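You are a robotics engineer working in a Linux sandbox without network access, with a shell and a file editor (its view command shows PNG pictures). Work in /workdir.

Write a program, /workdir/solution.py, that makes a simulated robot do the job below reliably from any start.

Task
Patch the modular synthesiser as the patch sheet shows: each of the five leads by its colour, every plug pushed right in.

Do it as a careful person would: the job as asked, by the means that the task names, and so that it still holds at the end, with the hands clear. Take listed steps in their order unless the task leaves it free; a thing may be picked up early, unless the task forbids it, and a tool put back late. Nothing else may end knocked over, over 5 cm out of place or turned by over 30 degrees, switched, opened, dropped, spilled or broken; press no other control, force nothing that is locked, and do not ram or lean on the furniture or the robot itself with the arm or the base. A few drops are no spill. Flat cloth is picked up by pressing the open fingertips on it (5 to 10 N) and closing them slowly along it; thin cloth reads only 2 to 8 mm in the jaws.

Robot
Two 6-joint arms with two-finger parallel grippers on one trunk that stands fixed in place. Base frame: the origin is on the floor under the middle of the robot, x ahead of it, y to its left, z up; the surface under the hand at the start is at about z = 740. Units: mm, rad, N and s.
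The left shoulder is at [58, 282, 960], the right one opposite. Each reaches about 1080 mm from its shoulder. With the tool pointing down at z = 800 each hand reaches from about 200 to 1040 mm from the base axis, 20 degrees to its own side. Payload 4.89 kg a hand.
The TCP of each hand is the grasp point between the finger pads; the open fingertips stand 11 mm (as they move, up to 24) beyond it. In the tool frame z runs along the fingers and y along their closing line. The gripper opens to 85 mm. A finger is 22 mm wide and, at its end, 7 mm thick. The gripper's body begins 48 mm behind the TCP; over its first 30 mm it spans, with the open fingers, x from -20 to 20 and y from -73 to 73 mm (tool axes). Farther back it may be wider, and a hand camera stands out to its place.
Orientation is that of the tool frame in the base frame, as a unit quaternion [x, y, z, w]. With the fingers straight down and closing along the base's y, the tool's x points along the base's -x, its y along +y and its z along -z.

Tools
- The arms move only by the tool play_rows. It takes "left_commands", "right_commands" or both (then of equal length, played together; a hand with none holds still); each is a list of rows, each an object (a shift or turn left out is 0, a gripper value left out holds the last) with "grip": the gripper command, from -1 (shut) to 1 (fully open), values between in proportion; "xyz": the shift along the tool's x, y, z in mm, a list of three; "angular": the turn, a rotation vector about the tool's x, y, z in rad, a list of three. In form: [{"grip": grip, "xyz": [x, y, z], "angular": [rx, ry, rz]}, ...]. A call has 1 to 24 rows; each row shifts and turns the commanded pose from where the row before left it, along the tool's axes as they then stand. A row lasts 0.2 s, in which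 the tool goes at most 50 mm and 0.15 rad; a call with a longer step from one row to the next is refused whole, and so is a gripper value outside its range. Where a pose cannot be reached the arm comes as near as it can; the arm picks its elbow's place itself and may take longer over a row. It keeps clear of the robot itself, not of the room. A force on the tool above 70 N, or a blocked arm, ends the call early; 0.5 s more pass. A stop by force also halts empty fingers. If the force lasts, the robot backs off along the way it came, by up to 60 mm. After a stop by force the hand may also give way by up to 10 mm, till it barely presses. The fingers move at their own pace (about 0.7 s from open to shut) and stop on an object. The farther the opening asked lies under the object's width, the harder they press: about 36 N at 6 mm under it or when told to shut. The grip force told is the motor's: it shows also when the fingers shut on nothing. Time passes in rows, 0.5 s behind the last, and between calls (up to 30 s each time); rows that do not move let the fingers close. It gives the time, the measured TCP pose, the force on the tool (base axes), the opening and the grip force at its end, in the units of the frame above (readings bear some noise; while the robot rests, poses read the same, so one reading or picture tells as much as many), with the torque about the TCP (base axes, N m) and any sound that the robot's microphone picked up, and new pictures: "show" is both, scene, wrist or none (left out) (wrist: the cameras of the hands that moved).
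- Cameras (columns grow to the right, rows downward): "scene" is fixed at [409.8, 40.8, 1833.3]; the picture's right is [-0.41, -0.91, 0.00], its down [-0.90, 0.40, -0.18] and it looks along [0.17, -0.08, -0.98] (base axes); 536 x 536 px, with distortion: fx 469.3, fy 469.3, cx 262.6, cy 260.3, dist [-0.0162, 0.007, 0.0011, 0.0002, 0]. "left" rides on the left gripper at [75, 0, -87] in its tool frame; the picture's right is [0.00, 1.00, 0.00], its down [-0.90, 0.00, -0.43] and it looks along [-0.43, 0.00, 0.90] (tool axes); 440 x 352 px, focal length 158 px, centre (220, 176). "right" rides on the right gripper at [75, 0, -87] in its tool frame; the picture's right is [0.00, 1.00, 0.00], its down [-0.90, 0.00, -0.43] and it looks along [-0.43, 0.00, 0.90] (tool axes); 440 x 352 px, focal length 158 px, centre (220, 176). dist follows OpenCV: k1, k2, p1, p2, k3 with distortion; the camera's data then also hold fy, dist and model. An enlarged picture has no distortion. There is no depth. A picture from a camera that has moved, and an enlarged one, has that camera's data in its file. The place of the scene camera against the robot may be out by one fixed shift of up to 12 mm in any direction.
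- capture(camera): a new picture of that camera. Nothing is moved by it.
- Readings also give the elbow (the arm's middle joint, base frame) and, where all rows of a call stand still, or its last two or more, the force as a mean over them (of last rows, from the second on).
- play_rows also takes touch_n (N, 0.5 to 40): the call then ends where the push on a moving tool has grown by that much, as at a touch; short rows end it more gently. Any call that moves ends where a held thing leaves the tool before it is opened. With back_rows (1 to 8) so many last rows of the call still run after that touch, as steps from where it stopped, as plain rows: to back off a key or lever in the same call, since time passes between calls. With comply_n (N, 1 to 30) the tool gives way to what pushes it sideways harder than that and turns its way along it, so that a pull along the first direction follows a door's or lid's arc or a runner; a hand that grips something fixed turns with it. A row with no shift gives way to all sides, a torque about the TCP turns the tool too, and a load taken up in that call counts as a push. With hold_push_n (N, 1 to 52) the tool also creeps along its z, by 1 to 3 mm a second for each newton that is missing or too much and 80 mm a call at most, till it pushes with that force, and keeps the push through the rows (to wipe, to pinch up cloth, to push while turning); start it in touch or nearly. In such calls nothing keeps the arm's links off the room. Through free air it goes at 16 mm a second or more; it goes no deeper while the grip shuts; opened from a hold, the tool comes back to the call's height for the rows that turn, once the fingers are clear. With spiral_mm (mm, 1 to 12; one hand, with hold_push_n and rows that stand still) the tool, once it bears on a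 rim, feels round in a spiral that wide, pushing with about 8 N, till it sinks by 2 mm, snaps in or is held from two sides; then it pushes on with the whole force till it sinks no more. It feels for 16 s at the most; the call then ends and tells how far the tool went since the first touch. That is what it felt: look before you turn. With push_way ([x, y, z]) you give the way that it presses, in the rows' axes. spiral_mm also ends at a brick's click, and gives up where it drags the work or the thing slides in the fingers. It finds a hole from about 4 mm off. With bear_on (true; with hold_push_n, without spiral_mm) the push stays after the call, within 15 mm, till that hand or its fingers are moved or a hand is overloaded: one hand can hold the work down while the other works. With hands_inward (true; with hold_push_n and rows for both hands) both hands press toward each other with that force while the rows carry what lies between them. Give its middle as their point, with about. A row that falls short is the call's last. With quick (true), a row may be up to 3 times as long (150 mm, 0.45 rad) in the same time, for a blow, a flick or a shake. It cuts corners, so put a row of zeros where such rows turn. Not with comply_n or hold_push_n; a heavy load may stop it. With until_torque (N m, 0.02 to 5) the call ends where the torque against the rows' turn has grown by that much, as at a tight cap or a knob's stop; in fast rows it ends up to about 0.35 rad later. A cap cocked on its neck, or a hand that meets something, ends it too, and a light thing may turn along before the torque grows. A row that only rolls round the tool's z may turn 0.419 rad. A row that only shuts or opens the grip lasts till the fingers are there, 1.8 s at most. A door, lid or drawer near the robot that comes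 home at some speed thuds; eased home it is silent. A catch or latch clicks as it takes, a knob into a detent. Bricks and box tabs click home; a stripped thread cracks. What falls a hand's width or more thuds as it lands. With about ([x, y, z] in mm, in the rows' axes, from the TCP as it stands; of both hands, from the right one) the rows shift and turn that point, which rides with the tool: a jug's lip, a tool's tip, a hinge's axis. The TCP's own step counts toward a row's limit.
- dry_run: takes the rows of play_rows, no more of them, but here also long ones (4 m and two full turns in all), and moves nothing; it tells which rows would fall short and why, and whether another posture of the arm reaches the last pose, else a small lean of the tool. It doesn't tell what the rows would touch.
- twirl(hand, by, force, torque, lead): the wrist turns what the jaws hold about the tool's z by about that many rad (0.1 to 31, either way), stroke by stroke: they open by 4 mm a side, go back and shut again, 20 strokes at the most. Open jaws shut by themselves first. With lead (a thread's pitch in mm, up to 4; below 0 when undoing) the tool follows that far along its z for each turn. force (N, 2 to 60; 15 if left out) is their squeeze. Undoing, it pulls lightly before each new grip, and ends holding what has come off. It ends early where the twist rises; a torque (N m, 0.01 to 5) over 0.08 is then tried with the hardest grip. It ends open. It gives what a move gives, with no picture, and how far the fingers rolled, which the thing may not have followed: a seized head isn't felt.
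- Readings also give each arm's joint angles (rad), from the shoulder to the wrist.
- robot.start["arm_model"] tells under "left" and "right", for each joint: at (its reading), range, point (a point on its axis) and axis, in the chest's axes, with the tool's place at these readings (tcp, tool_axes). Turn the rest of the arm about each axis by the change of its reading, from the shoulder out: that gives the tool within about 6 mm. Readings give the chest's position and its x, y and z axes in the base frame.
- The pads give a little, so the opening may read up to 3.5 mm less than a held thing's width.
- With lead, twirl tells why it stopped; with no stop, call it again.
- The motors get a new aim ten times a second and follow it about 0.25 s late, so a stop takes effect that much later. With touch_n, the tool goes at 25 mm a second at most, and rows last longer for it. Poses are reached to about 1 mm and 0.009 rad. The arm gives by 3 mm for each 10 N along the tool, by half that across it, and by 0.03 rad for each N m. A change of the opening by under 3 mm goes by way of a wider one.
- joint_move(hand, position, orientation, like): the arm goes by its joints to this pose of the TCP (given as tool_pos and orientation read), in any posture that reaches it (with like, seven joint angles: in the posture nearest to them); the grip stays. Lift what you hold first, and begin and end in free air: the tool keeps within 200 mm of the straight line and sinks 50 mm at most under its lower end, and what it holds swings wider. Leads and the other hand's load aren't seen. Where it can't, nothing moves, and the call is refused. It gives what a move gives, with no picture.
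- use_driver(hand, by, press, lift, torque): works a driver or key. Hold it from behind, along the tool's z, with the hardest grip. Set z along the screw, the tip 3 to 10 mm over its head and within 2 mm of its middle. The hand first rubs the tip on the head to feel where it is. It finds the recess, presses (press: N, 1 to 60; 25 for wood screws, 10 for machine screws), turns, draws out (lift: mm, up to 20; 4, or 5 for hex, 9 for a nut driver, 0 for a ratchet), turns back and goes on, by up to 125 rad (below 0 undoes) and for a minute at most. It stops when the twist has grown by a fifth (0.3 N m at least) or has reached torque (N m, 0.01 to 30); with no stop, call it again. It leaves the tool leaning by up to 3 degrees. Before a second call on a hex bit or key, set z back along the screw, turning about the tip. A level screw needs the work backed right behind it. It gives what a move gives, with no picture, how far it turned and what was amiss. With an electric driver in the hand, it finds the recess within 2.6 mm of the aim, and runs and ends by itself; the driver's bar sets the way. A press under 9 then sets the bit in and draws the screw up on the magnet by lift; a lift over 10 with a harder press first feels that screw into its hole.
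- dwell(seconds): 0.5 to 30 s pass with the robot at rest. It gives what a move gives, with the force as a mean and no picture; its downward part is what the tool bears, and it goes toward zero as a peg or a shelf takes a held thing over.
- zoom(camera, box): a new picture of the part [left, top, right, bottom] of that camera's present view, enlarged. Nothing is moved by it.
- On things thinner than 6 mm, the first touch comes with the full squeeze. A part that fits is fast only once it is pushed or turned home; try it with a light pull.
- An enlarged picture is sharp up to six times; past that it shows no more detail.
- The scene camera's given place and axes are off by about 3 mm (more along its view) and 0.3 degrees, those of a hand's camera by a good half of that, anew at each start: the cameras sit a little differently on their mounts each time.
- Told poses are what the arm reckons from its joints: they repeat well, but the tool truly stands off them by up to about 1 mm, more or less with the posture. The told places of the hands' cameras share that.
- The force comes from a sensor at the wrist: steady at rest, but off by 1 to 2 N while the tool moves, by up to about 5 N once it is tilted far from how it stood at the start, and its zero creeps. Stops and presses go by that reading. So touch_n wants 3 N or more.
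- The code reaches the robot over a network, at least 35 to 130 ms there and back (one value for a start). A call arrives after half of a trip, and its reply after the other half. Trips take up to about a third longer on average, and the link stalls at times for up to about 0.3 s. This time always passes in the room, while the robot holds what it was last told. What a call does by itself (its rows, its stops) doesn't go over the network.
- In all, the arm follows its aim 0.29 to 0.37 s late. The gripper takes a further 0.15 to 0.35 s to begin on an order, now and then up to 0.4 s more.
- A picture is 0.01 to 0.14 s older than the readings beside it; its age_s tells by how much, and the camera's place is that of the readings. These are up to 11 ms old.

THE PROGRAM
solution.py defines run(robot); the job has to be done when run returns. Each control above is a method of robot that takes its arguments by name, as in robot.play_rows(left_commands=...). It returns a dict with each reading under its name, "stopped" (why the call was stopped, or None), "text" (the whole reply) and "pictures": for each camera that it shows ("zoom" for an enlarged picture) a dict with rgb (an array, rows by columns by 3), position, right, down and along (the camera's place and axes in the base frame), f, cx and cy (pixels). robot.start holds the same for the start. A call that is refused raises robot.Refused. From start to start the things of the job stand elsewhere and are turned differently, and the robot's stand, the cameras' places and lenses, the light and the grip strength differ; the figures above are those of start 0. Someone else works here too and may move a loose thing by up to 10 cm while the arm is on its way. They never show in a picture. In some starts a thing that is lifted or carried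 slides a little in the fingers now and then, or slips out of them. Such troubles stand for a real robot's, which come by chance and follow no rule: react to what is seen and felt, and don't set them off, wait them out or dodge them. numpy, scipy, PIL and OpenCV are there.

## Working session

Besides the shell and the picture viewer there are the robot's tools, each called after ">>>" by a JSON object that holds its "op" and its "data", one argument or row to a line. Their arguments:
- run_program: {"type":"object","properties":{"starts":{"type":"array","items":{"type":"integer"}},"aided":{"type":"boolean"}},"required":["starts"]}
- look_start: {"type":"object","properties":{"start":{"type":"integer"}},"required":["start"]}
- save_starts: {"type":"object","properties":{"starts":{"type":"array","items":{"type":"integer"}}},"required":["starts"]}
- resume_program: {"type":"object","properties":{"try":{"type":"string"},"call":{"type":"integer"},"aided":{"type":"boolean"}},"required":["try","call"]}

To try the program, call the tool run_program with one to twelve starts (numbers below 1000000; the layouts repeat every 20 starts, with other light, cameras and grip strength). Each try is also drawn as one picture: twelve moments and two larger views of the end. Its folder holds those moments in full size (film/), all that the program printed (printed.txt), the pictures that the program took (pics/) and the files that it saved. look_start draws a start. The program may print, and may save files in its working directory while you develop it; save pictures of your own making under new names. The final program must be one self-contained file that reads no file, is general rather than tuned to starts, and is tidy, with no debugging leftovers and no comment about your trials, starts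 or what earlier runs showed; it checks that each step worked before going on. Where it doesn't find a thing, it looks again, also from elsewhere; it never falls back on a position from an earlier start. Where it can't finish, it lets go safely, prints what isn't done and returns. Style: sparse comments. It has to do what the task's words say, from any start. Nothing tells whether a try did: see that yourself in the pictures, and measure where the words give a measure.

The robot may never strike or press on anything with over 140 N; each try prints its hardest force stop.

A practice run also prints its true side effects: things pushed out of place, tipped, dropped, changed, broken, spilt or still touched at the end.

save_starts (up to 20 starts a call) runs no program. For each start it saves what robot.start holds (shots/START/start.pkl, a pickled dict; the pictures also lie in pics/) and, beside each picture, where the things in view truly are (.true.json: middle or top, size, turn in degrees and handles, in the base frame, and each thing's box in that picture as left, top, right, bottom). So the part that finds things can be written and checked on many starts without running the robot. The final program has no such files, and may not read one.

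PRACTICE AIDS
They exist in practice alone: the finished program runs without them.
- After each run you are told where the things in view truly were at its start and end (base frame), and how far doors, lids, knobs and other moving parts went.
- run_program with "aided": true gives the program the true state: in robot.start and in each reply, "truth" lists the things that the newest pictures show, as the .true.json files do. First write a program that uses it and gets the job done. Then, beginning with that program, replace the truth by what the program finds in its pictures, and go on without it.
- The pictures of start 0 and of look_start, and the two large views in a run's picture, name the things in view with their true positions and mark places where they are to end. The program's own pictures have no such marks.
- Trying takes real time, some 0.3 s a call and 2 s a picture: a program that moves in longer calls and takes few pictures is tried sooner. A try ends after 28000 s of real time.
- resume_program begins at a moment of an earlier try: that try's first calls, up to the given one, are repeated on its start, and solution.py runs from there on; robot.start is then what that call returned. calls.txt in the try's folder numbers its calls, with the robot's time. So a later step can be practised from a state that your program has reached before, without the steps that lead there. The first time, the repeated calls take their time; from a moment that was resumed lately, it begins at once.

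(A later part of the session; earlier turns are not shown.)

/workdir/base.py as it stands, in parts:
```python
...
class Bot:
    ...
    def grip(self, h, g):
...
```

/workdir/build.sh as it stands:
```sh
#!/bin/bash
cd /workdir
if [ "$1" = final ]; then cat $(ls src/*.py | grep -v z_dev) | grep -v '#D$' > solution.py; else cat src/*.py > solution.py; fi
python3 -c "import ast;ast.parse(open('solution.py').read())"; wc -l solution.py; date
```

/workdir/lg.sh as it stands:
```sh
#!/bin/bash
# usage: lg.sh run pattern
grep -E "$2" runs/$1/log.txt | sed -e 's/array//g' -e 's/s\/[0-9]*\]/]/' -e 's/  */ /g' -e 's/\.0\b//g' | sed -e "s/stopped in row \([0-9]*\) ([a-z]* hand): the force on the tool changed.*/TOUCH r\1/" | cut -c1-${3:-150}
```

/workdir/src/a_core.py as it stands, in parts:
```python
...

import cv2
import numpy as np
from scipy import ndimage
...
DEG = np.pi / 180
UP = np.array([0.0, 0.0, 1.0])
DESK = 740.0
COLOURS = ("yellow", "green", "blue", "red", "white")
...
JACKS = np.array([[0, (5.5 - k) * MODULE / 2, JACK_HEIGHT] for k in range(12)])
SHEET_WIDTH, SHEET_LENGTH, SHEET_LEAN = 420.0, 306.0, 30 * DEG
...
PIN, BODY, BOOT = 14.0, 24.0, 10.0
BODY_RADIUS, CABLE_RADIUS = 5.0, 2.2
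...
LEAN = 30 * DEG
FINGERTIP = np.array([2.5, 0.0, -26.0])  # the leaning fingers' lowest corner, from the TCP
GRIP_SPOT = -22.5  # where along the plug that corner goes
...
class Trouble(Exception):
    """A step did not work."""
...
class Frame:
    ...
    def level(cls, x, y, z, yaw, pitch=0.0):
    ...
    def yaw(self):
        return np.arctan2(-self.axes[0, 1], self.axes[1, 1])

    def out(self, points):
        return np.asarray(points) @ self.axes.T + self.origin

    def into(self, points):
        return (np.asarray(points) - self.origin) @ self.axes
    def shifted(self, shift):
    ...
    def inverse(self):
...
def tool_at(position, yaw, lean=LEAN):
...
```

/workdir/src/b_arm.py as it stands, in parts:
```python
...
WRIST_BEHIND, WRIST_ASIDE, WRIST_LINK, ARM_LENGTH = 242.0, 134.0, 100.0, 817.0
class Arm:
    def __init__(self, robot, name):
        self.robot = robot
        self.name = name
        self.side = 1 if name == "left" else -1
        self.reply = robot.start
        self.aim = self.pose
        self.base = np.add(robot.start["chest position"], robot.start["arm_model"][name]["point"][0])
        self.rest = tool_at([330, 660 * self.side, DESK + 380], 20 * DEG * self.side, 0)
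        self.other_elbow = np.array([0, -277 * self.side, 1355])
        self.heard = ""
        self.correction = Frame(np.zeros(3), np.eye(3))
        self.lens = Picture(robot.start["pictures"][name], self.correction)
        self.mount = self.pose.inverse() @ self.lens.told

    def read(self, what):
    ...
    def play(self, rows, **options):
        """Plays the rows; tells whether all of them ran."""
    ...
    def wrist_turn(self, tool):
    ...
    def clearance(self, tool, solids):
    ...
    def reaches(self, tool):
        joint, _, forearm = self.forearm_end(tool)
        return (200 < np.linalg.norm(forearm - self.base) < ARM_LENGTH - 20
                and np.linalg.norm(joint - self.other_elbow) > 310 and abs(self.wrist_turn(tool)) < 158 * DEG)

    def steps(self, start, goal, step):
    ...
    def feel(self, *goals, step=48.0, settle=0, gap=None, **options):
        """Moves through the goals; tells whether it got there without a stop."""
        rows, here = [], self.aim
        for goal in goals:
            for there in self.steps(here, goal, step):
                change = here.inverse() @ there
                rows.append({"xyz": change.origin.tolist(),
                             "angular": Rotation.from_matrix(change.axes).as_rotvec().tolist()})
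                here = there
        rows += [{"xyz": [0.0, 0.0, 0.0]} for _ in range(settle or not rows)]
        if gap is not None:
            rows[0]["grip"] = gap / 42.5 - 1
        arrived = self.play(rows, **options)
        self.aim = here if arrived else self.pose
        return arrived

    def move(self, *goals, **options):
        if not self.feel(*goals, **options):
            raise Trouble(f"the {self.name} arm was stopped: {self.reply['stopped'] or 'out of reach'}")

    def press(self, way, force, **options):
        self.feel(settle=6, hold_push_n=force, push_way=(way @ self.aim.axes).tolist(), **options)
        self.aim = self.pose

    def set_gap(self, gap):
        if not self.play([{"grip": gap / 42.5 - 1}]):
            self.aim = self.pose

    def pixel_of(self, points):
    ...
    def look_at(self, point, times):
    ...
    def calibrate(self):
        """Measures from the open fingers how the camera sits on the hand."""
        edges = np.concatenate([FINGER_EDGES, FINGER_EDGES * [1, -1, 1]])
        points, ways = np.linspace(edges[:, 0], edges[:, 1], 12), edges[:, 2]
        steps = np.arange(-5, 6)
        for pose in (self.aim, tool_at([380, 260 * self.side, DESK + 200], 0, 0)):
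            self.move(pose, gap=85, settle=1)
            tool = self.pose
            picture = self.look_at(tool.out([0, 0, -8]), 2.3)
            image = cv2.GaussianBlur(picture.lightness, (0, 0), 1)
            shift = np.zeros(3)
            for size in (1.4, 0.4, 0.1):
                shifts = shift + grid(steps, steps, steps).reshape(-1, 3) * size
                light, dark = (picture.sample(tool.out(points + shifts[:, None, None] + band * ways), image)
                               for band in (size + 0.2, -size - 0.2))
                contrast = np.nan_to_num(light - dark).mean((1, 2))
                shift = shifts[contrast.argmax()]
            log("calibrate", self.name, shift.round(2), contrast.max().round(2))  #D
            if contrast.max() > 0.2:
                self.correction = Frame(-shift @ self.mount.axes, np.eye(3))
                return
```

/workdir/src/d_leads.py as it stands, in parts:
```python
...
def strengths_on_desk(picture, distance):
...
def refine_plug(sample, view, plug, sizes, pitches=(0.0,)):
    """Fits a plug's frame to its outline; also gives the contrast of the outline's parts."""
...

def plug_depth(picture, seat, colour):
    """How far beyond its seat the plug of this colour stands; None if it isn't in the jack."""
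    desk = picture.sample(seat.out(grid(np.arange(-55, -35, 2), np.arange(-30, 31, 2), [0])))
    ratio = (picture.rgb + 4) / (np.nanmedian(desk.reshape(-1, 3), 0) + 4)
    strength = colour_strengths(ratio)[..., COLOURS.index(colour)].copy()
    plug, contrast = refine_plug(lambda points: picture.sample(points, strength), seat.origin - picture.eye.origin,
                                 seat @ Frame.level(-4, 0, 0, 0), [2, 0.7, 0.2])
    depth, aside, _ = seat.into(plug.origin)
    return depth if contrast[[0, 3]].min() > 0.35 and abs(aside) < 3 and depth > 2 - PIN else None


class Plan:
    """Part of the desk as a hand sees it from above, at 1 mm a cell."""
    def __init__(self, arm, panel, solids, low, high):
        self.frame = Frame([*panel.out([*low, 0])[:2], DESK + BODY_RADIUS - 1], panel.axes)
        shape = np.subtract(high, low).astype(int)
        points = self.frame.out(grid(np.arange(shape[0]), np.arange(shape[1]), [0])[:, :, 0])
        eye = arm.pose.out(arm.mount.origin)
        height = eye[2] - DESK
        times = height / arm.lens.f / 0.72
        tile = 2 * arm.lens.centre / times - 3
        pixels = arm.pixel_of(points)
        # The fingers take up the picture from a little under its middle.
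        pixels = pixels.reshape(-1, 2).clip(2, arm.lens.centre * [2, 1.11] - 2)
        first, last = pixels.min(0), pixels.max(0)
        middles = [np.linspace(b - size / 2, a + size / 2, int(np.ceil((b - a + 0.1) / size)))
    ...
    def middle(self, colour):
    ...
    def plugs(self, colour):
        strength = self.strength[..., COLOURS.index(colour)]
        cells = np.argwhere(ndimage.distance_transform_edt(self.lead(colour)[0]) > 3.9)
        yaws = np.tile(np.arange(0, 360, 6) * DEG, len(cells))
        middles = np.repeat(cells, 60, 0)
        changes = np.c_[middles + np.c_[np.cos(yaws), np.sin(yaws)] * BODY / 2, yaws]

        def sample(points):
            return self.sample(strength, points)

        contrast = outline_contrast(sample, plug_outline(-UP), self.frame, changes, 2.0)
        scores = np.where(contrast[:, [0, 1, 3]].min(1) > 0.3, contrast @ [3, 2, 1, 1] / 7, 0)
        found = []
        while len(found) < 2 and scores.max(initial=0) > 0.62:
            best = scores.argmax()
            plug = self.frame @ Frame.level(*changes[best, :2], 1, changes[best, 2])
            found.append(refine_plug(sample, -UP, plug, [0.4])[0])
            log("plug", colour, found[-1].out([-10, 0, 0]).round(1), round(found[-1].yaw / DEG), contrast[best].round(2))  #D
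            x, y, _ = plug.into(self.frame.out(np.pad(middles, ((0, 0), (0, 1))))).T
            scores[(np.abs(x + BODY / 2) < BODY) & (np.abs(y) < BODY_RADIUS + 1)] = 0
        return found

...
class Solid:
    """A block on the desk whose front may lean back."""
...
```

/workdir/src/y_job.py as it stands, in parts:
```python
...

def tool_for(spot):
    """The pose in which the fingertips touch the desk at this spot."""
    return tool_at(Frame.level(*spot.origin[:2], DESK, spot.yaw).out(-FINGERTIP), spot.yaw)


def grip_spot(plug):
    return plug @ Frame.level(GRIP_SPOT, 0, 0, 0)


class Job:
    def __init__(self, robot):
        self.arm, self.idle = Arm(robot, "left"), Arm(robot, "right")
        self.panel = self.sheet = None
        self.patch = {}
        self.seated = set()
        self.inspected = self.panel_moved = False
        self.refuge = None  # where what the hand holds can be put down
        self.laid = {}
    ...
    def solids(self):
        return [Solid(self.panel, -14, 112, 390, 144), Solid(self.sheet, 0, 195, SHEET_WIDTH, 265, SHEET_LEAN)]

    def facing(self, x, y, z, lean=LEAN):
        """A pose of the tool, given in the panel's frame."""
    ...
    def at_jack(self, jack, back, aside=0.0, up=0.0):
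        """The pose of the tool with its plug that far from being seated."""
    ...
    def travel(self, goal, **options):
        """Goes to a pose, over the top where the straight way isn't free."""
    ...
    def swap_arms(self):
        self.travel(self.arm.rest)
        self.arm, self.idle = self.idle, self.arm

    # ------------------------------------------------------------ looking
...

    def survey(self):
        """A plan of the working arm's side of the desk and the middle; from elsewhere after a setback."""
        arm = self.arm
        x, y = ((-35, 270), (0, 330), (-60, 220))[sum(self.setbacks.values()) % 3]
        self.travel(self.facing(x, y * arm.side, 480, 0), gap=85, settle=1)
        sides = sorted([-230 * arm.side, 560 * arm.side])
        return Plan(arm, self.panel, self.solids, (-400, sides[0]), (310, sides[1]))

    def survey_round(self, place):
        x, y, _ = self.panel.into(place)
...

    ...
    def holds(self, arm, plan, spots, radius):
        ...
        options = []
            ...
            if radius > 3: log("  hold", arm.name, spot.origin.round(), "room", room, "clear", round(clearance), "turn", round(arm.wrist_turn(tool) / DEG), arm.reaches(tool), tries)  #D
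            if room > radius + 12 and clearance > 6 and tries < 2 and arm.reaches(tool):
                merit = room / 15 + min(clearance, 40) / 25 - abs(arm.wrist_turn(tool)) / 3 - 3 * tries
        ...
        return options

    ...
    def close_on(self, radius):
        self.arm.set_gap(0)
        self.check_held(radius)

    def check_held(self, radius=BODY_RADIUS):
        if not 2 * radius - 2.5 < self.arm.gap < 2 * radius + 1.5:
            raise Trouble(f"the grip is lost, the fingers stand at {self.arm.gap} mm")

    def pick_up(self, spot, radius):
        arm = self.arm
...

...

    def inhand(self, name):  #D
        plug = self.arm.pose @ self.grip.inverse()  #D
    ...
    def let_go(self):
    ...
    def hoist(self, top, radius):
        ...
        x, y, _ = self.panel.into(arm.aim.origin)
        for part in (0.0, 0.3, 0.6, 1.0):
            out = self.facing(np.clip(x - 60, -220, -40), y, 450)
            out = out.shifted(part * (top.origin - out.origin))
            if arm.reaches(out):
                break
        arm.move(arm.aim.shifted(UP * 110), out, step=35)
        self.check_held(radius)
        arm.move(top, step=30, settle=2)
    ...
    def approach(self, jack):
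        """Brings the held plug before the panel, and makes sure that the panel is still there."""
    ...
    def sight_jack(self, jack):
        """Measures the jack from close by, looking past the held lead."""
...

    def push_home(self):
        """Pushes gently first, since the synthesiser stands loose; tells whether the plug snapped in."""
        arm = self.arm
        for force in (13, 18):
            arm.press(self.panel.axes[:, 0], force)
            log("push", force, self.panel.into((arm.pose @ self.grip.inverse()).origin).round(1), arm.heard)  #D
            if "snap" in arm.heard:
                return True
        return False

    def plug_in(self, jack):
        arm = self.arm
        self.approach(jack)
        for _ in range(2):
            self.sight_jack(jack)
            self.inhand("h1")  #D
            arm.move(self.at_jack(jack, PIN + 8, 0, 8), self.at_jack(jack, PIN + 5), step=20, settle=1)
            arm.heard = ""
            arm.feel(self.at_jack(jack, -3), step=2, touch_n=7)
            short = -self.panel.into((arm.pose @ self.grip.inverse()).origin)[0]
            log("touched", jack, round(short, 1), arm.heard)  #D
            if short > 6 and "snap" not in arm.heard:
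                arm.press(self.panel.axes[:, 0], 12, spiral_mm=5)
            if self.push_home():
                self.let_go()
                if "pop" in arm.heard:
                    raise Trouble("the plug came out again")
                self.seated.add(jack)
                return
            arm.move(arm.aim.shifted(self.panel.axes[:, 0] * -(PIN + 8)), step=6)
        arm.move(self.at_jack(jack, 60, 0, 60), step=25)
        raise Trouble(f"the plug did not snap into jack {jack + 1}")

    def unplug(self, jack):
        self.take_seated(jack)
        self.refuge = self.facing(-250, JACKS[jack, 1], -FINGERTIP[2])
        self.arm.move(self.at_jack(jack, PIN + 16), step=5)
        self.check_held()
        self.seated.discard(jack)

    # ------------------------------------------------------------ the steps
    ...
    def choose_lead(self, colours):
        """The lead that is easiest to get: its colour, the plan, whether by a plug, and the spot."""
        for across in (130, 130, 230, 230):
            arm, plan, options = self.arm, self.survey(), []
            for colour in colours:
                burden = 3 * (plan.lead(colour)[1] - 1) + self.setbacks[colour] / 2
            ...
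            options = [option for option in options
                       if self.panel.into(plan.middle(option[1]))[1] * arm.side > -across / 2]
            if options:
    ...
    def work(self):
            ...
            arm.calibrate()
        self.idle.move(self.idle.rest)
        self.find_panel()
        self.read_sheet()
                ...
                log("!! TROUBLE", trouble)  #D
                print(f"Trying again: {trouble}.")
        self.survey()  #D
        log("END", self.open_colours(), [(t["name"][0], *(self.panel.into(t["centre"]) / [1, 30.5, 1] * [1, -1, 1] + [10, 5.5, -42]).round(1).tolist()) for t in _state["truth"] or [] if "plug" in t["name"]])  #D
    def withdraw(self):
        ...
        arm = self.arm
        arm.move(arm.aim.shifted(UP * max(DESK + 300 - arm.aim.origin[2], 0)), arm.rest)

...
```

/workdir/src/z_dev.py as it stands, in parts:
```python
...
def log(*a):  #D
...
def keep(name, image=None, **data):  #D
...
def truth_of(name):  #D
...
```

View /workdir/tmp/m.png

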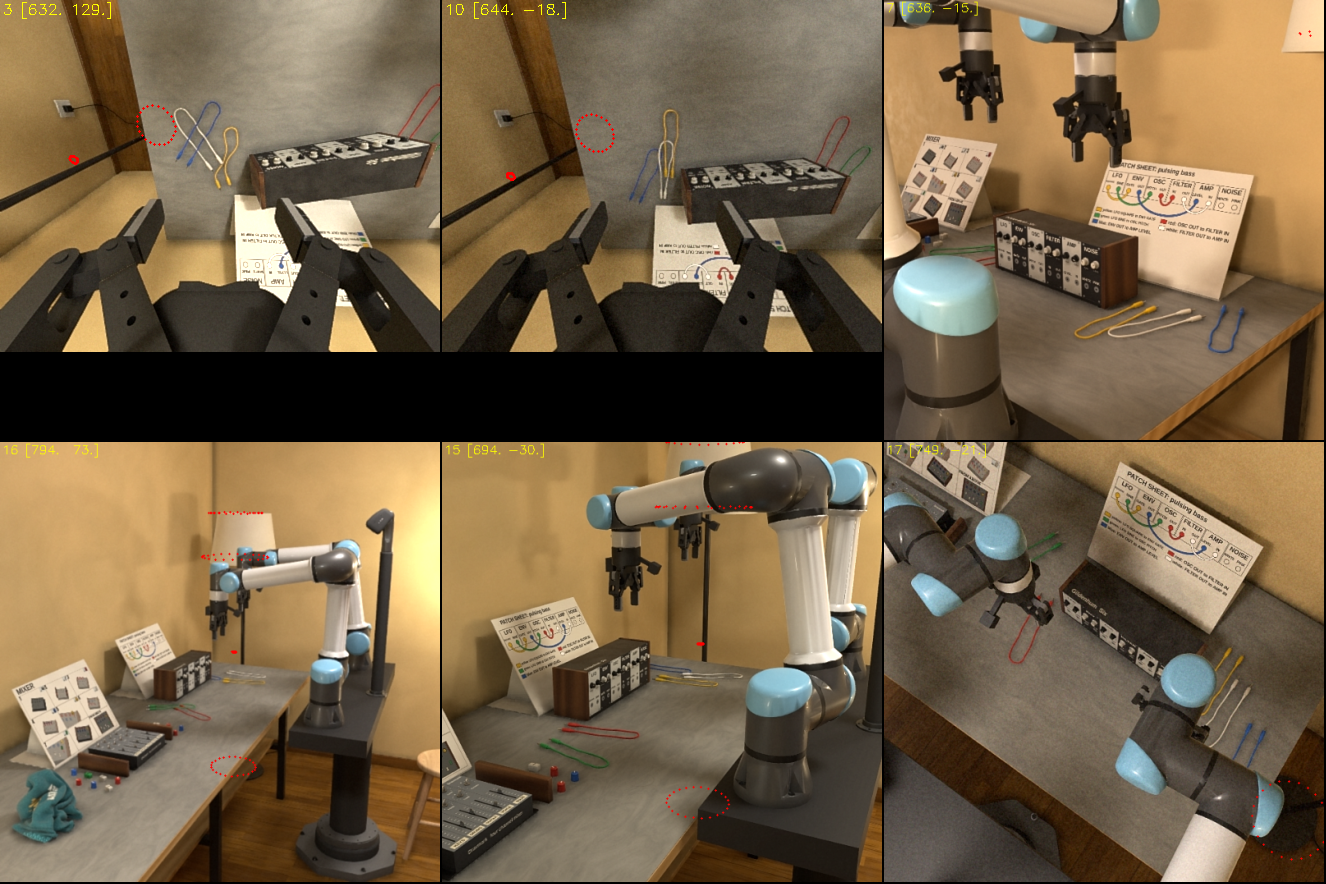

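```bash
cd /workdir && python3 - <<'E'
def edit(p,*pairs):
    s=open(p).read()
    for a,b in pairs:
        assert s.count(a)==1,(p,s.count(a),a)
        s=s.replace(a,b)
    open(p,'w').write(s)
def between(p,a,b,new):
    s=open(p).read(); i=s.index(a); j=s.index(b,i); open(p,'w').write(s[:i]+new+s[j:])
open('tmp/ed.py','w').write('''def edit(p,*pairs):
    p='/workdir/src/'+p; s=open(p).read()
    for a,b in pairs:
        assert s.count(a)==1,(p,s.count(a),a)
        s=s.replace(a,b)
    open(p,'w').write(s)
def between(p,a,b,new):
    p='/workdir/src/'+p; s=open(p).read(); i=s.index(a); j=s.index(b,i); open(p,'w').write(s[:i]+new+s[j:])
''')
edit('src/a_core.py',("FINGERTIP = np.array([2.5, 0.0, -26.0])","FINGERTIP = np.array([2.5, 0.0, -26.7])"),
('''        return np.arctan2(-self.axes[0, 1], self.axes[1, 1])
''','''        return np.arctan2(-self.axes[0, 1], self.axes[1, 1])

    @property
    def pitch(self):
        return np.arcsin(self.axes[2, 0])
'''))
edit('src/b_arm.py',
('''817.0

''','''817.0

# Where an idle hand waits, the right one short of the floor lamp, and where its elbow then is.
RESTS = {1: ((330, 660, 1120), (0, 277, 1355)), -1: ((260, -600, 980), (-20, -190, 1300))}

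'''),
("        self.aim = self.pose\n        self.base","        self.base"),
('''        self.rest = tool_at([330, 660 * self.side, DESK + 380], 20 * DEG * self.side, 0)
        self.other_elbow = np.array([0, -277 * self.side, 1355])
        self.heard = ""
''','''        self.rest = tool_at(RESTS[self.side][0], 20 * DEG * self.side, 0)
        self.ready = tool_at([380, 250 * self.side, DESK + 250], 0, 0)
        self.heard = ""
        self.knocks = 0
'''),
('''        return (200 < np.linalg.norm(forearm - self.base) < ARM_LENGTH - 20
                and np.linalg.norm(joint - self.other_elbow) > 310 and abs(self.wrist_turn(tool)) < 158 * DEG)
''','''        other_hand, other_elbow = RESTS[-self.side]
        apart = min(np.hypot(*(point - other_hand)[:2]) for point in tool.out([[0, 0, 0], [0, 0, -WRIST_BEHIND]]))
        return (200 < np.linalg.norm(forearm - self.base) < ARM_LENGTH - 20 and apart > 240
                and np.linalg.norm(joint - other_elbow) > 310 and abs(self.wrist_turn(tool)) < 158 * DEG)
'''),
("rows, here = [], self.aim","rows, here = [], self.pose"),
('''        arrived = self.play(rows, **options)
        self.aim = here if arrived else self.pose
        return arrived
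''','''        return self.play(rows, **options)
'''),
('''        if not self.feel(*goals, **options):
''','''        if not self.feel(*goals, **options):
            self.knocks += any(word in str(self.reply["stopped"]) for word in ("blocked", "force"))
'''),
('''push_way=(way @ self.aim.axes).tolist(), **options)
        self.aim = self.pose
''','''push_way=(way @ self.pose.axes).tolist(), **options)
'''),
('''        if not self.play([{"grip": gap / 42.5 - 1}]):
            self.aim = self.pose
''','''        self.play([{"grip": gap / 42.5 - 1}])
'''),
("for pose in (self.aim, tool_at([380, 260 * self.side, DESK + 200], 0, 0)):","for pose in (self.pose, self.ready):"),
)
edit('src/d_leads.py',
("np.where(contrast[:, [0, 1, 3]].min(1) > 0.3,","np.where((contrast > [0.45, 0.3, 0.35, 0.6]).all(1),"),
('''def plug_depth(''','''def triangulate(eyes, plugs):
    """A plug's frame in space, from the level frames that fit it as two eyes see it."""
    rays = np.array([plug.origin - eye for eye, plug in zip(eyes, plugs)])
    lengths = np.linalg.lstsq(rays.T * [1, -1], eyes[1] - eyes[0], rcond=None)[0]
    along = np.cross(*np.cross(rays, [plug.axes[:, 0] for plug in plugs]))
    x, y, z = along * np.sign(along @ plugs[0].axes[:, 0])
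    return Frame.level(*(eyes + lengths[:, None] * rays).mean(0), np.arctan2(y, x), np.arctan2(z, np.hypot(x, y)))


def plug_depth('''))
p='src/y_job.py'
s=open(p).read().replace('arm.aim','arm.pose'); open(p,'w').write(s)
between(p,'def tool_for','class Job','''def tool_for(spot):
    """The pose that grips at this spot, with the fingertips on the desk."""
    return Frame([*spot.origin[:2], DESK], spot.axes) @ tool_at(-FINGERTIP, 0)


def grip_spot(plug):
    return plug @ Frame.level(GRIP_SPOT, 0, -BODY_RADIUS, 0)


''')
edit(p,
('''        return [Solid(self.panel, -14, 112, 390, 144), Solid(self.sheet, 0, 195, SHEET_WIDTH, 265, SHEET_LEAN)]
''','''        """The synthesiser, its sheet, and the room left for the mixer's sheet and for the floor lamp."""
        left, right = (Frame(self.panel.origin + [0, y, 0], np.eye(3)) for y in (720, -765))
        return [Solid(self.panel, -14, 112, 390, 144), Solid(self.sheet, 0, 195, SHEET_WIDTH, 265, SHEET_LEAN),
                Solid(left, 100, 400, 400, 265), Solid(right, -20, 120, 100, 440)]
'''),
('''        self.travel(self.arm.rest)
        self.arm, self.idle = self.idle, self.arm
''','''        self.travel(self.arm.ready)
        self.arm.move(self.arm.rest)
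        self.arm, self.idle = self.idle, self.arm
        self.arm.move(self.arm.ready)
'''),
("        self.idle.move(self.idle.rest)\n","        self.idle.move(self.idle.ready, self.idle.rest)\n"),
("0)), arm.rest)","0)), arm.ready, arm.rest)"),
("if room > radius + 12 and","if room > radius + 11 and"),
("if not 2 * radius - 2.5 < self.arm.gap < 2 * radius + 1.5:","if abs(self.arm.gap - 2 * radius) > 2.5:"),
('''                print(f"Trying again: {trouble}.")
''','''                if self.arm.knocks + self.idle.knocks > 2:
                    raise
                print(f"Trying again: {trouble}.")
'''),
('''        for across in (130, 130, 230, 230):
            arm, plan, options = self.arm, self.survey(), []
''','''        for far in (False, False, True, True):
            arm, plan, options = self.arm, self.survey(far), []
'''),
("if self.panel.into(plan.middle(option[1]))[1] * arm.side > -across / 2]","if far or self.panel.into(plan.middle(option[1]))[1] * arm.side > -65]"),
)
between(p,'    def survey(self)','    def survey_round','''    def survey(self, far=False):
        """A plan of the desk's middle and the working arm's near or far side; from elsewhere after a setback."""
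        arm = self.arm
        x, y = ((-35, 240), (0, 260), (-60, 200))[sum(self.setbacks.values()) % 3]
        self.travel(self.facing(x, (y - 380 * far) * arm.side, 480, 0), gap=85, settle=1)
        sides = np.sort(np.array([-450, 200] if far else [-230, 560]) * arm.side)
        return Plan(arm, self.panel, self.solids, (-400, sides[0]), (310, sides[1]))

''')
between(p,'    def pick_up(','    def inhand','''    def pick_up(self, spot, radius, rise=0.0):
        """Feels for the desk, grips that much above it, and lifts."""
        arm = self.arm
        tool = tool_for(spot)
        arm.move(tool.shifted(UP * 62), tool.shifted(UP * 22), gap=2 * radius + 7)
        if arm.feel(tool.shifted(UP * 6), step=5.5, touch_n=6):
            arm.feel(tool.shifted(UP * -6), step=1.5, touch_n=4)
        log("touch height", round(arm.pose.origin[2] - tool.origin[2], 1), "rise", round(rise, 1))  #D
        if arm.pose.origin[2] - tool.origin[2] > 2.4:
            arm.move(arm.pose.shifted(UP * 70))
            raise Trouble("something lies under the fingers")
        if rise > 1.2:
            arm.move(arm.pose.shifted(UP * rise))
        self.refuge = tool
        self.close_on(radius)
        if radius > 3: self.inhand("h0")  #D
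        arm.move(arm.pose.shifted(UP * 70), step=25)
        self.check_held(radius)
        self.tried.pop()

    def sight_plug(self, colour, spot):
        """Measures a plug on the desk in two close views."""
        arm = self.arm
        above = tool_for(spot).shifted(UP * 70)
        pairs = [[above @ Frame.level(0, middle + half, 0, 0) for half in (55, -55)] for middle in (0, 55, -55)]
        pair = max(pairs, key=lambda pair: min(min(arm.clearance(pose, self.solids), 15) - 50 * (not arm.reaches(pose))
                                               for pose in pair))
        plug = spot @ Frame.level(-GRIP_SPOT, 0, BODY_RADIUS, 0)
        eyes, plugs = [], []
        for pose, go in zip(pair, (self.travel, arm.move)):
            go(pose, gap=40, settle=1)
            picture = arm.look_at(spot.origin, 4.5)
            view = plug.out([-BODY / 2, 0, 0]) - picture.eye.origin
            strength = strengths_on_desk(picture, np.linalg.norm(view))[..., COLOURS.index(colour)].copy()
            keep("close", picture.rgb, picture=picture, plug=plug, colour=colour)  #D
            plug, contrast = refine_plug(partial(picture.sample, image=strength), view, plug, [1.5, 0.6, 0.25])
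            log("close", colour, plug.out([-10, 0, 0]).round(1), round(plug.yaw / DEG, 1), contrast.round(2))  #D
            if contrast[[0, 1, 3]].min() < 0.25:
                raise Trouble(f"the {colour} plug is not where it was seen")
            eyes.append(picture.eye.origin)
            plugs.append(plug)
        return triangulate(np.array(eyes), plugs)

    def take_plug(self, colour, spot):
        self.tried.append(spot.origin)
        plug = self.sight_plug(colour, spot)
        log("stereo", colour, plug.origin.round(1), "pitch", round(plug.pitch / DEG, 1), [((plug.into(c) + [10, 0, 0]).round(1), round((y - plug.yaw / DEG + 90) % 180 - 90, 1), t - 90) for c, y, t in truth_of(colour + " patch plug") if np.linalg.norm(plug.into(c) + [10, 0, 0]) < 15])  #D
        if abs(plug.pitch) > 20 * DEG or not DESK < plug.origin[2] < DESK + 16:
            raise Trouble(f"the {colour} plug does not lie flat")
        plug = Frame.level(*plug.origin, plug.yaw, np.clip(plug.pitch, -10 * DEG, 10 * DEG))
        self.pick_up(grip_spot(plug), BODY_RADIUS, GRIP_SPOT * np.sin(plug.pitch))

''')
between(p,'        for part in (0.0, 0.3, 0.6, 1.0):','        self.check_held(radius)\n        arm.move(top','''        for part in (0.0, 0.3, 0.6, 1.0):
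            out = self.facing(np.clip(x - 60, -220, -40), np.clip(y, -270, 270), 450)
            out = out.shifted(part * (top.origin - out.origin))
            if arm.reaches(out):
                break
        arm.move(arm.pose.shifted(UP * 130), out.shifted(UP * -130), out, step=35)
''')
between(p,'    def push_home','    def unplug','''    def push_home(self):
        """Pushes only a short way, since the synthesiser stands loose; tells whether the plug snapped in."""
        arm, inward = self.arm, self.panel.axes[:, 0]
        for depth in (7.5, 4.5):
            there = arm.pose.shifted(inward * depth)
            arm.move(there, step=3.8)
            log("push", depth, self.panel.into((arm.pose @ self.grip.inverse()).origin).round(1), arm.force, arm.heard)  #D
            arm.move(arm.pose.shifted(inward * -1.5))
            if "snap" in arm.heard:
                return True
        return False

    def touch_jack(self):
        """Goes in until the plug meets something; gives how far it then is from its seat."""
        def way_left():
            return -self.panel.into((self.arm.pose @ self.grip.inverse()).origin)[0]

        self.arm.feel(self.arm.pose.shifted(self.panel.axes[:, 0] * (way_left() + 3)), step=2, touch_n=7)
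        return way_left()

    def plug_in(self, jack):
        arm = self.arm
        self.approach(jack)
        for _ in range(2):
            self.sight_jack(jack)
            self.inhand("h1")  #D
            arm.move(self.at_jack(jack, PIN + 9, 0, 8), self.at_jack(jack, PIN + 6), step=20, settle=1)
            arm.heard = ""
            arm.feel(self.at_jack(jack, -3), step=2, touch_n=7)
            short = -self.panel.into((arm.pose @ self.grip.inverse()).origin)[0]
            log("touched", jack, round(short, 1), arm.heard)  #D
            if short > 7 and "snap" not in arm.heard:
                arm.press(self.panel.axes[:, 0], 10, spiral_mm=5)
                log("spiral", (self.panel.into((arm.pose @ self.grip.inverse()).origin) - JACKS[jack]).round(1), arm.heard)  #D
            if self.push_home():
                self.let_go()
                if "pop" in arm.heard:
                    raise Trouble("the plug came out again")
                self.seated.add(jack)
                return
            arm.move(arm.pose.shifted(self.panel.axes[:, 0] * -(PIN + 8)), step=6)
        arm.move(self.at_jack(jack, 60, 0, 60), step=25)
        raise Trouble(f"the plug did not snap into jack {jack + 1}")

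''')
between(p,'    def touch_jack','    def plug_in','''    def way_to_seat(self):
        return -self.panel.into((self.arm.pose @ self.grip.inverse()).origin)[0]

''')
edit(p,('''            short = -self.panel.into((arm.pose @ self.grip.inverse()).origin)[0]
            log("touched", jack, round(short, 1), arm.heard)  #D
            if short > 7 and "snap" not in arm.heard:
''','''            log("touched", jack, round(self.way_to_seat(), 1), arm.heard)  #D
            if self.way_to_seat() > PIN / 2:
'''),
("            if self.push_home():\n                self.let_go()","            if self.way_to_seat() < PIN - 4 and self.push_home():\n                self.let_go()"),
('''            there = arm.pose.shifted(inward * depth)
            arm.move(there, step=3.8)
''','''            arm.move(arm.pose.shifted(inward * depth), step=3.8)
'''))
edit('src/a_core.py',("import cv2\n","from functools import partial\n\nimport cv2\n"))
E
./build.sh
cat > sm.sh <<'E'
#!/bin/bash
# summary of a run dir
./lg.sh $1 "inhand h1|TROUBLE|STOP|==|touched|stereo|\] push|spiral \[|END|inspect" 260 | sed -e 's/inhand //' -e 's/\[[0-9]* [0-9]*\] //' -e 's/[][(),]//g' -e 's/  */ /g' -e 's/stereo [a-z]* [-0-9.]* [-0-9.]* /z/' -e 's/^push \([0-9.]*\) \([-0-9.]*\) [-0-9.]* [-0-9.]* \([-0-9.]*\) [-0-9.]* [-0-9.]*/push \2 F\3/' | awk '/^==|^END|^!!/{printf "\n"} {printf "%s | ", $0}' | cut -c1-${2:-200}; echo
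E
chmod +x sm.sh
```

```text
1206 solution.py
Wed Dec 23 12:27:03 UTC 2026
```

>>> {"op": "run_program", "data": {
  "starts": [3,5,10],
  "aided": true
}}

```text
start 3: the program ran to its end; ended at 429 s after 419 calls; force stops 0; side effects: none; picture: runs/012_start3/film.png
truly, at the start (base frame, mm): yellow patch lead middle [615.0, -141.0, 742.0]; yellow patch plug middle [714.0, -133.0, 745.0], turned 109.0 degrees; yellow patch plug middle [727.0, -169.0, 745.0], turned 109.0 degrees; green patch lead middle [520.0, 536.0, 742.0]; green patch plug middle [627.0, 496.0, 745.0], turned 60.0 degrees; green patch plug middle [608.0, 463.0, 745.0], turned 60.0 degrees; blue patch lead middle [539.0, -216.0, 745.0]; blue patch plug middle [645.0, -261.0, 745.0], turned 58.0 degrees; blue patch plug middle [621.0, -292.0, 745.0], turned 56.0 degrees; red patch lead middle [507.0, 407.0, 742.0]; red patch plug middle [611.0, 362.0, 745.0], turned 76.0 degrees; white patch lead middle [554.0, -241.0, 743.0]; white patch plug middle [637.0, -162.0, 746.0], turned 122.0 degrees; white patch plug middle [659.0, -196.0, 745.0], turned 124.0 degrees; modular synthesiser middle [632.0, 129.0, 812.0], turned -80.0 degrees
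truly, at the end (base frame, mm): yellow patch lead middle [449.0, 229.0, 761.0]; yellow patch plug middle [554.0, 224.0, 782.0], turned -80.0 degrees; yellow patch plug middle [543.0, 283.0, 782.0], turned 100.0 degrees; green patch lead middle [451.0, 187.0, 761.0]; green patch plug middle [548.0, 253.0, 782.0], turned 100.0 degrees; green patch plug middle [566.0, 163.0, 782.0], turned 100.0 degrees; blue patch lead middle [474.0, 95.0, 769.0]; blue patch plug middle [587.0, 43.0, 782.0], turned -80.0 degrees; blue patch plug middle [559.0, 193.0, 782.0], turned 100.0 degrees; red patch lead middle [468.0, 94.0, 766.0]; red patch plug middle [575.0, 103.0, 782.0], turned 100.0 degrees; red patch plug middle [570.0, 133.0, 782.0], turned -81.0 degrees; white patch lead middle [479.0, 27.0, 761.0]; white patch plug middle [581.0, 73.0, 782.0], turned 100.0 degrees; white patch plug middle [592.0, 13.0, 782.0], turned 100.0 degrees; red mixer knob middle [490.0, 665.0, 749.0], turned -156.0 degrees
Trying again: the white plug is not where it was seen.
All five leads are patched.

start 5: the program ran to its end; ended at 527 s after 492 calls; force stops 0; side effects: none; picture: runs/012_start5/film.png
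truly, at the start (base frame, mm): yellow patch lead middle [643.0, -166.0, 744.0]; yellow patch plug middle [755.0, -146.0, 745.0], turned 90.0 degrees; yellow patch plug middle [755.0, -184.0, 745.0], turned 90.0 degrees; green patch lead middle [762.0, 481.0, 742.0]; green patch plug middle [869.0, 442.0, 745.0], turned 60.0 degrees; green patch plug middle [850.0, 409.0, 745.0], turned 60.0 degrees; blue patch lead middle [746.0, -270.0, 742.0]; blue patch plug middle [845.0, -212.0, 745.0], turned 107.0 degrees; blue patch plug middle [856.0, -248.0, 745.0], turned 107.0 degrees; red patch lead middle [745.0, 279.0, 742.0]; red patch plug middle [833.0, 351.0, 745.0], turned 120.0 degrees; red patch plug middle [852.0, 318.0, 745.0], turned 120.0 degrees; white patch lead middle [589.0, -179.0, 743.0]; white patch plug middle [692.0, -229.0, 745.0], turned 57.0 degrees; white patch plug middle [670.0, -257.0, 745.0], turned 58.0 degrees; modular synthesiser middle [745.0, 72.0, 812.0], turned -91.0 degrees
truly, at the end (base frame, mm): yellow patch lead middle [563.0, 210.0, 766.0]; yellow patch plug middle [667.0, 241.0, 782.0], turned -89.0 degrees; yellow patch plug middle [670.0, 180.0, 782.0], turned -88.0 degrees; green patch lead middle [562.0, 159.0, 760.0]; green patch plug middle [668.0, 210.0, 782.0], turned 92.0 degrees; green patch plug middle [671.0, 119.0, 782.0], turned 91.0 degrees; blue patch lead middle [574.0, 68.0, 768.0]; blue patch plug middle [675.0, -3.0, 782.0], turned -87.0 degrees; blue patch plug middle [670.0, 149.0, 782.0], turned 92.0 degrees; red patch lead middle [587.0, 89.0, 795.0]; red patch plug middle [672.0, 58.0, 782.0], turned 92.0 degrees; red patch plug middle [672.0, 89.0, 782.0], turned -88.0 degrees; white patch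 lead middle [567.0, -6.0, 768.0]; white patch plug middle [675.0, -33.0, 782.0], turned -88.0 degrees; white patch plug middle [673.0, 28.0, 782.0], turned 91.0 degrees
Trying again: the red plug is not where it was seen.
Trying again: jack 7 was not seen.
All five leads are patched.

start 10: the program ran to its end; ended at 449 s after 411 calls; force stops 0; side effects: none; picture: runs/012_start10/film.png
truly, at the start (base frame, mm): yellow patch lead middle [520.0, -251.0, 744.0]; yellow patch plug middle [634.0, -243.0, 745.0], turned 86.0 degrees; yellow patch plug middle [631.0, -264.0, 745.0], turned 91.0 degrees; green patch lead middle [619.0, 332.0, 742.0]; green patch plug middle [732.0, 320.0, 745.0], turned 74.0 degrees; green patch plug middle [722.0, 284.0, 745.0], turned 74.0 degrees; blue patch lead middle [625.0, -323.0, 742.0]; blue patch plug middle [733.0, -352.0, 745.0], turned 66.0 degrees; blue patch plug middle [722.0, -386.0, 745.0], turned 66.0 degrees; red patch lead middle [536.0, 239.0, 742.0]; red patch plug middle [649.0, 252.0, 745.0], turned 87.0 degrees; red patch plug middle [647.0, 214.0, 745.0], turned 87.0 degrees; white patch lead middle [603.0, -267.0, 744.0]; white patch plug middle [716.0, -267.0, 745.0], turned 84.0 degrees; white patch plug middle [715.0, -280.0, 745.0], turned 90.0 degrees; modular synthesiser middle [644.0, -18.0, 812.0], turned -84.0 degrees
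truly, at the end (base frame, mm): yellow patch lead middle [461.0, 109.0, 762.0]; yellow patch plug middle [568.0, 144.0, 782.0], turned 95.0 degrees; yellow patch plug middle [573.0, 83.0, 782.0], turned 95.0 degrees; green patch lead middle [468.0, 55.0, 761.0]; green patch plug middle [571.0, 113.0, 782.0], turned 96.0 degrees; green patch plug middle [580.0, 22.0, 782.0], turned 95.0 degrees; blue patch lead middle [484.0, -38.0, 770.0]; blue patch plug middle [591.0, -99.0, 782.0], turned -85.0 degrees; blue patch plug middle [576.0, 52.0, 782.0], turned 96.0 degrees; red patch lead middle [478.0, -40.0, 765.0]; red patch plug middle [586.0, -38.0, 782.0], turned 95.0 degrees; red patch plug middle [583.0, -8.0, 782.0], turned -88.0 degrees; white patch lead middle [482.0, -104.0, 765.0]; white patch plug middle [594.0, -129.0, 782.0], turned -85.0 degrees; white patch plug middle [589.0, -69.0, 782.0], turned -85.0 degrees; red mixer knob middle [490.0, 515.0, 749.0], turned -156.0 degrees
All five leads are patched.
```

```bash
cd /workdir; for s in 3 5 10; do ./sm.sh 012_start$s 190; done
```

```text
== begin green True 8.2 598. 472. 740. -30 | z745.6 pitch -0.5 1.4 -0.9 -0.7 np.float64-0.4 0 | h1 0.1 -1.2 0.1 0 90 | touched 4 4.6  | push -0.3 F-9.5 snap | 
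== finish green 1 | z746.8 pitch 0.8 -1. -0.5 -1.7 np.float640.7 0 | h1 -0.4 -0.5 -0.5 1 89 | touched 1 3.8  | push -0.6 F-8.2 snap | 
== begin red True 7.8 609. 405. 740. -13 | z745.8 pitch -0.1 1. -1.3 -0.8 np.float64-0.1 0 | h1 0.4 -1.3 0.2 -1 90 | touched 6 5.7  | push -2. F-9.2 snap | 
== finish red 5 | z746.3 pitch 0.5 -1.3 0.5 -1.2 np.float64-1.2 0 | h1 -2.7 -0.8 0.1 1 90 | touched 5 2.8  | push 0.9 F-8.6 snap | 
== begin yellow True 5.5 716. -172. 740. 19 | z746.2 pitch 0.3 0.8 0.1 -1.2 np.float640.2 0 | h1 0.3 1.3 0.3 -1 90 | touched 0 4.5  | push -1.1 F-8.5  | 
== finish yellow 2 | 
== unplug yellow 0 | inspect {0: -0 1: -0.1 4: 0.8 5: -0.3 6: -0.5} | h1 -1.7 1.2 -0.3 1 89 | touched 0 3.1  | push 0.1 F-9. snap | 
== finish yellow 2 | z745.9 pitch -1.3 -0.4 -0.3 -1.1 np.float64-0.3 -2 | h1 0.7 0.2 0.2 0 90 | touched 2 5.2  | push -1.2 F-8.1 snap | 
== begin blue True 5.3 611. -287. 740. -35 | z746.1 pitch -1.3 0.1 0.2 -1.4 np.float640.4 -2 | h1 0.2 0.7 0.6 0 89 | touched 3 4.5  | push -1.3 F-8.1 snap | 
== finish blue 8 | z745.7 pitch 1 0.6 -0.6 -0.6 np.float641.4 0 | h1 1.6 0.2 -0.5 -1 89 | touched 8 5.4  | push -1.4 F-8.8 snap | 
== begin white True 8.1 621. -188. 740. 34 | 
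!! TROUBLE the white plug is not where it was seen | 
== begin white True 7.5 596. -170. 740. 29 | z746.4 pitch 0.3 0.3 0.4 -1.4 np.float641.6 0 | h1 0. 1.1 -0.4 0 91 | touched 7 4.2  | push -0.5 F-8.2 snap | 
== finish white 9 | z747.3 pitch 2.3 2.3 -0.8 -2. np.float64-1.1 0 | h1 1.1 0.1 -0.5 -2 88 | touched 9 5.9  | push -2. F-9.1 snap | inspect {0: -0.9 1: -0.9 2: -0.3 3: -0.5 4: 0.4 5: -0.6 6:
END 'y' -1.3 2 -0.4 'y' -1.9 -0 -0.4 'g' -2.2 1 -0.4 'g' 0 4 -0.4 'b' -0 8 -0.4 'b' -1.7 3 -0.4 'r' -1.2 5 -0.4 'w' -0.8 7 -0.4 'w' -0.3 9 -0.4 | 


== begin green True 8.3 838. 415. 740. -29 | z747.8 pitch 1 1.3 0.5 -2.7 np.float64-0.1 0 | h1 2.7 -0.2 -0.6 0 89 | touched 4 5.1  | push -1.2 F-8.2 snap | 
== finish green 1 | z747.1 pitch 0.7 0.8 -2.4 -2. np.float64-0.2 0 | h1 1.5 0.3 -0.6 1 90 | touched 1 4.7  | push -0.5 F-8.5  | push 2.4 F-7.8 snap | 
== begin red False -4 808. 338. 744. -150 | 
== begin red True 7.2 471. 357. 740. 140 | 
!! TROUBLE the red plug is not where it was seen | 
== begin red True 6.7 437. 54. 740. -176 | z747.1 pitch 0.9 -1.1 -0.8 -2. np.float64-1.1 0 | 
!! TROUBLE jack 7 was not seen | inspect {1: -0.8 4: -0.5} | 
== begin red True 6.9 445. 77. 740. -8 | z747. pitch -17 0.3 -0.1 -0.9 np.float6411.5 -19 | h1 0.7 -0.4 1.2 6 81 | touched 6 5.3  | push -3.8 F-18.  | push -0.4 F-15.9  | h1 0.1 0.4 2. 4 85 
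== finish red 5 | z748.4 pitch 4.8 0.5 -1.3 -1.6 np.float646.9 5 | h1 1.3 0. -0.3 1 90 | touched 5 4.2  | push -0.4 F-8. snap | 
== begin blue True 8.5 848. -253. 740. 17 | z746.1 pitch 1.2 -0.2 1.2 -0.9 np.float64-0.8 0 | h1 -0.4 0.2 -0.2 0 89 | touched 3 4.6  | push -1.1 F-7.1 snap | 
== finish blue 8 | z747.3 pitch 2.7 1.7 -1.5 -1.9 np.float647.3 1 | h1 1. 0.4 -1.2 -25 88 | touched 8 4.6  | push -1. F-7. snap | 
== begin white True 5.2 661. -253. 740. -32 | z747.6 pitch -0.7 0.3 0.4 -2.7 np.float64-1.4 0 | h1 0.4 0.2 0.4 -2 91 | touched 7 5.1  | push -1.4 F-7.3 snap | 
== finish white 9 | z745.7 pitch -2.5 -0.3 -1.7 -1.2 np.float641 0 | h1 -0.6 0.8 -0.4 4 92 | touched 9 3.3  | push 0. F-6.5 snap | 
== begin yellow False 3.6 607. -203. 744. 8 | 
== begin yellow True 1.4 420. -108. 740. -77 | z747.2 pitch 1 0.9 -0.9 -2. np.float64-0 0 | h1 0. 0.2 -1. 0 89 | touched 0 5  | push -2. F-6.3 snap | 
== finish yellow 2 | z746.2 pitch 0.3 0.7 -1.2 -1.2 np.float640.1 0 | h1 -0.1 0.6 -0.4 -1 90 | touched 2 4.3  | push -0.6 F-6.4 snap | inspect {0: -0.6 1: -0.5 2: 0.5 3: -0.1 4: 0.2 5: -0.2 
END 'y' -1.4 -0 -1.2 'y' -0 2 -1.2 'g' -1.2 1 -1.2 'g' -0.7 4 -1.2 'b' 0 8 -1.2 'b' -0.8 3 -1.2 'r' -1.3 6 -1.2 'r' -0.5 5 -1.2 'w' -0.8 9 -1.2 'w' -1.1 7 -1.2 | 


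== begin green True 8.5 713. 287. 740. -15 | z746.8 pitch 1.7 0.1 0.4 -1.5 np.float64-0.8 0 | h1 0.5 0.5 -0.5 0 89 | touched 4 4.3  | push -0.8 F-8.6 snap | 
== finish green 1 | z745.8 pitch 1 0.1 -0.9 -0.6 np.float64-0.5 0 | h1 1. 0.3 -0.1 1 89 | touched 1 4.5  | push -1. F-7.4 snap | 
== begin red True 7.4 639. 252. 740. -3 | z746.2 pitch 0.6 -0.2 0.6 -1.1 np.float64-0.2 0 | h1 0.2 0.1 0.2 -1 90 | touched 6 5.2  | push -1.2 F-8.3 snap | 
== finish red 5 | z745.5 pitch -0.5 -0.9 -1.7 -0.6 np.float6429.1 -2 | h1 -0.5 0.2 0.1 18 89 | touched 5 3.3  | push 0.1 F-9. snap | 
== begin yellow False 3.6 452. -232. 744. 7 | 
== begin yellow True 7.5 453. -163. 740. -65 | z746.2 pitch 0.9 1.7 -1.4 -1.1 np.float640.5 0 | h1 2.5 0.3 -0.5 0 89 | touched 0 5.5  | push -1.9 F-8.6 snap | 
== finish yellow 2 | z746.3 pitch 0.5 1.8 -1.3 -1.2 np.float640.3 0 | h1 2. -0.9 0.4 -1 90 | touched 2 4.6  | push -1.9 F-9.1 snap | 
== begin blue True 5.5 711. -381. 740. -24 | z746.4 pitch 1.2 1.2 -0.8 -1.2 np.float64-0.3 0 | h1 1.4 -0.2 0. -1 89 | touched 3 5.1  | push -1.2 F-9.5 snap | 
== finish blue 8 | z746. pitch 0.6 1.6 -1.3 -0.9 np.float640.2 0 | h1 1.9 -0.7 -0.4 -2 89 | touched 8 5.2  | push -1.4 F-9.2 snap | 
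== begin white False 3.6 566. -288. 744. -1 | 
== begin white True 7.6 470. -126. 740. -50 | z746.5 pitch 0.4 1.9 -0.3 -1.4 np.float641.4 -1 | h1 2.2 0.3 -0.1 0 89 | touched 7 5  | push -1.7 F-9. snap | 
== finish white 9 | z746.6 pitch 0.2 2.1 -1.2 -1.6 np.float64-0.3 0 | h1 1.4 -0.2 -0.4 -1 90 | touched 9 5.4  | push -1.4 F-8.4 snap | inspect {0: 0.5 1: 0.5 2: 0.1 3: 0.3 4: 0.4 5: -0.1 6: 
END 'y' 1.5 0 -0.5 'y' 0.3 2 -0.5 'g' 1.3 1 -0.5 'g' 1.1 4 -0.5 'b' -0.2 8 -0.5 'b' 0.1 3 -0.5 'r' 1 6 -0.5 'r' 1 5 -0.5 'w' -0.2 9 -0.5 'w' 0.9 7 -0.5 | 
```

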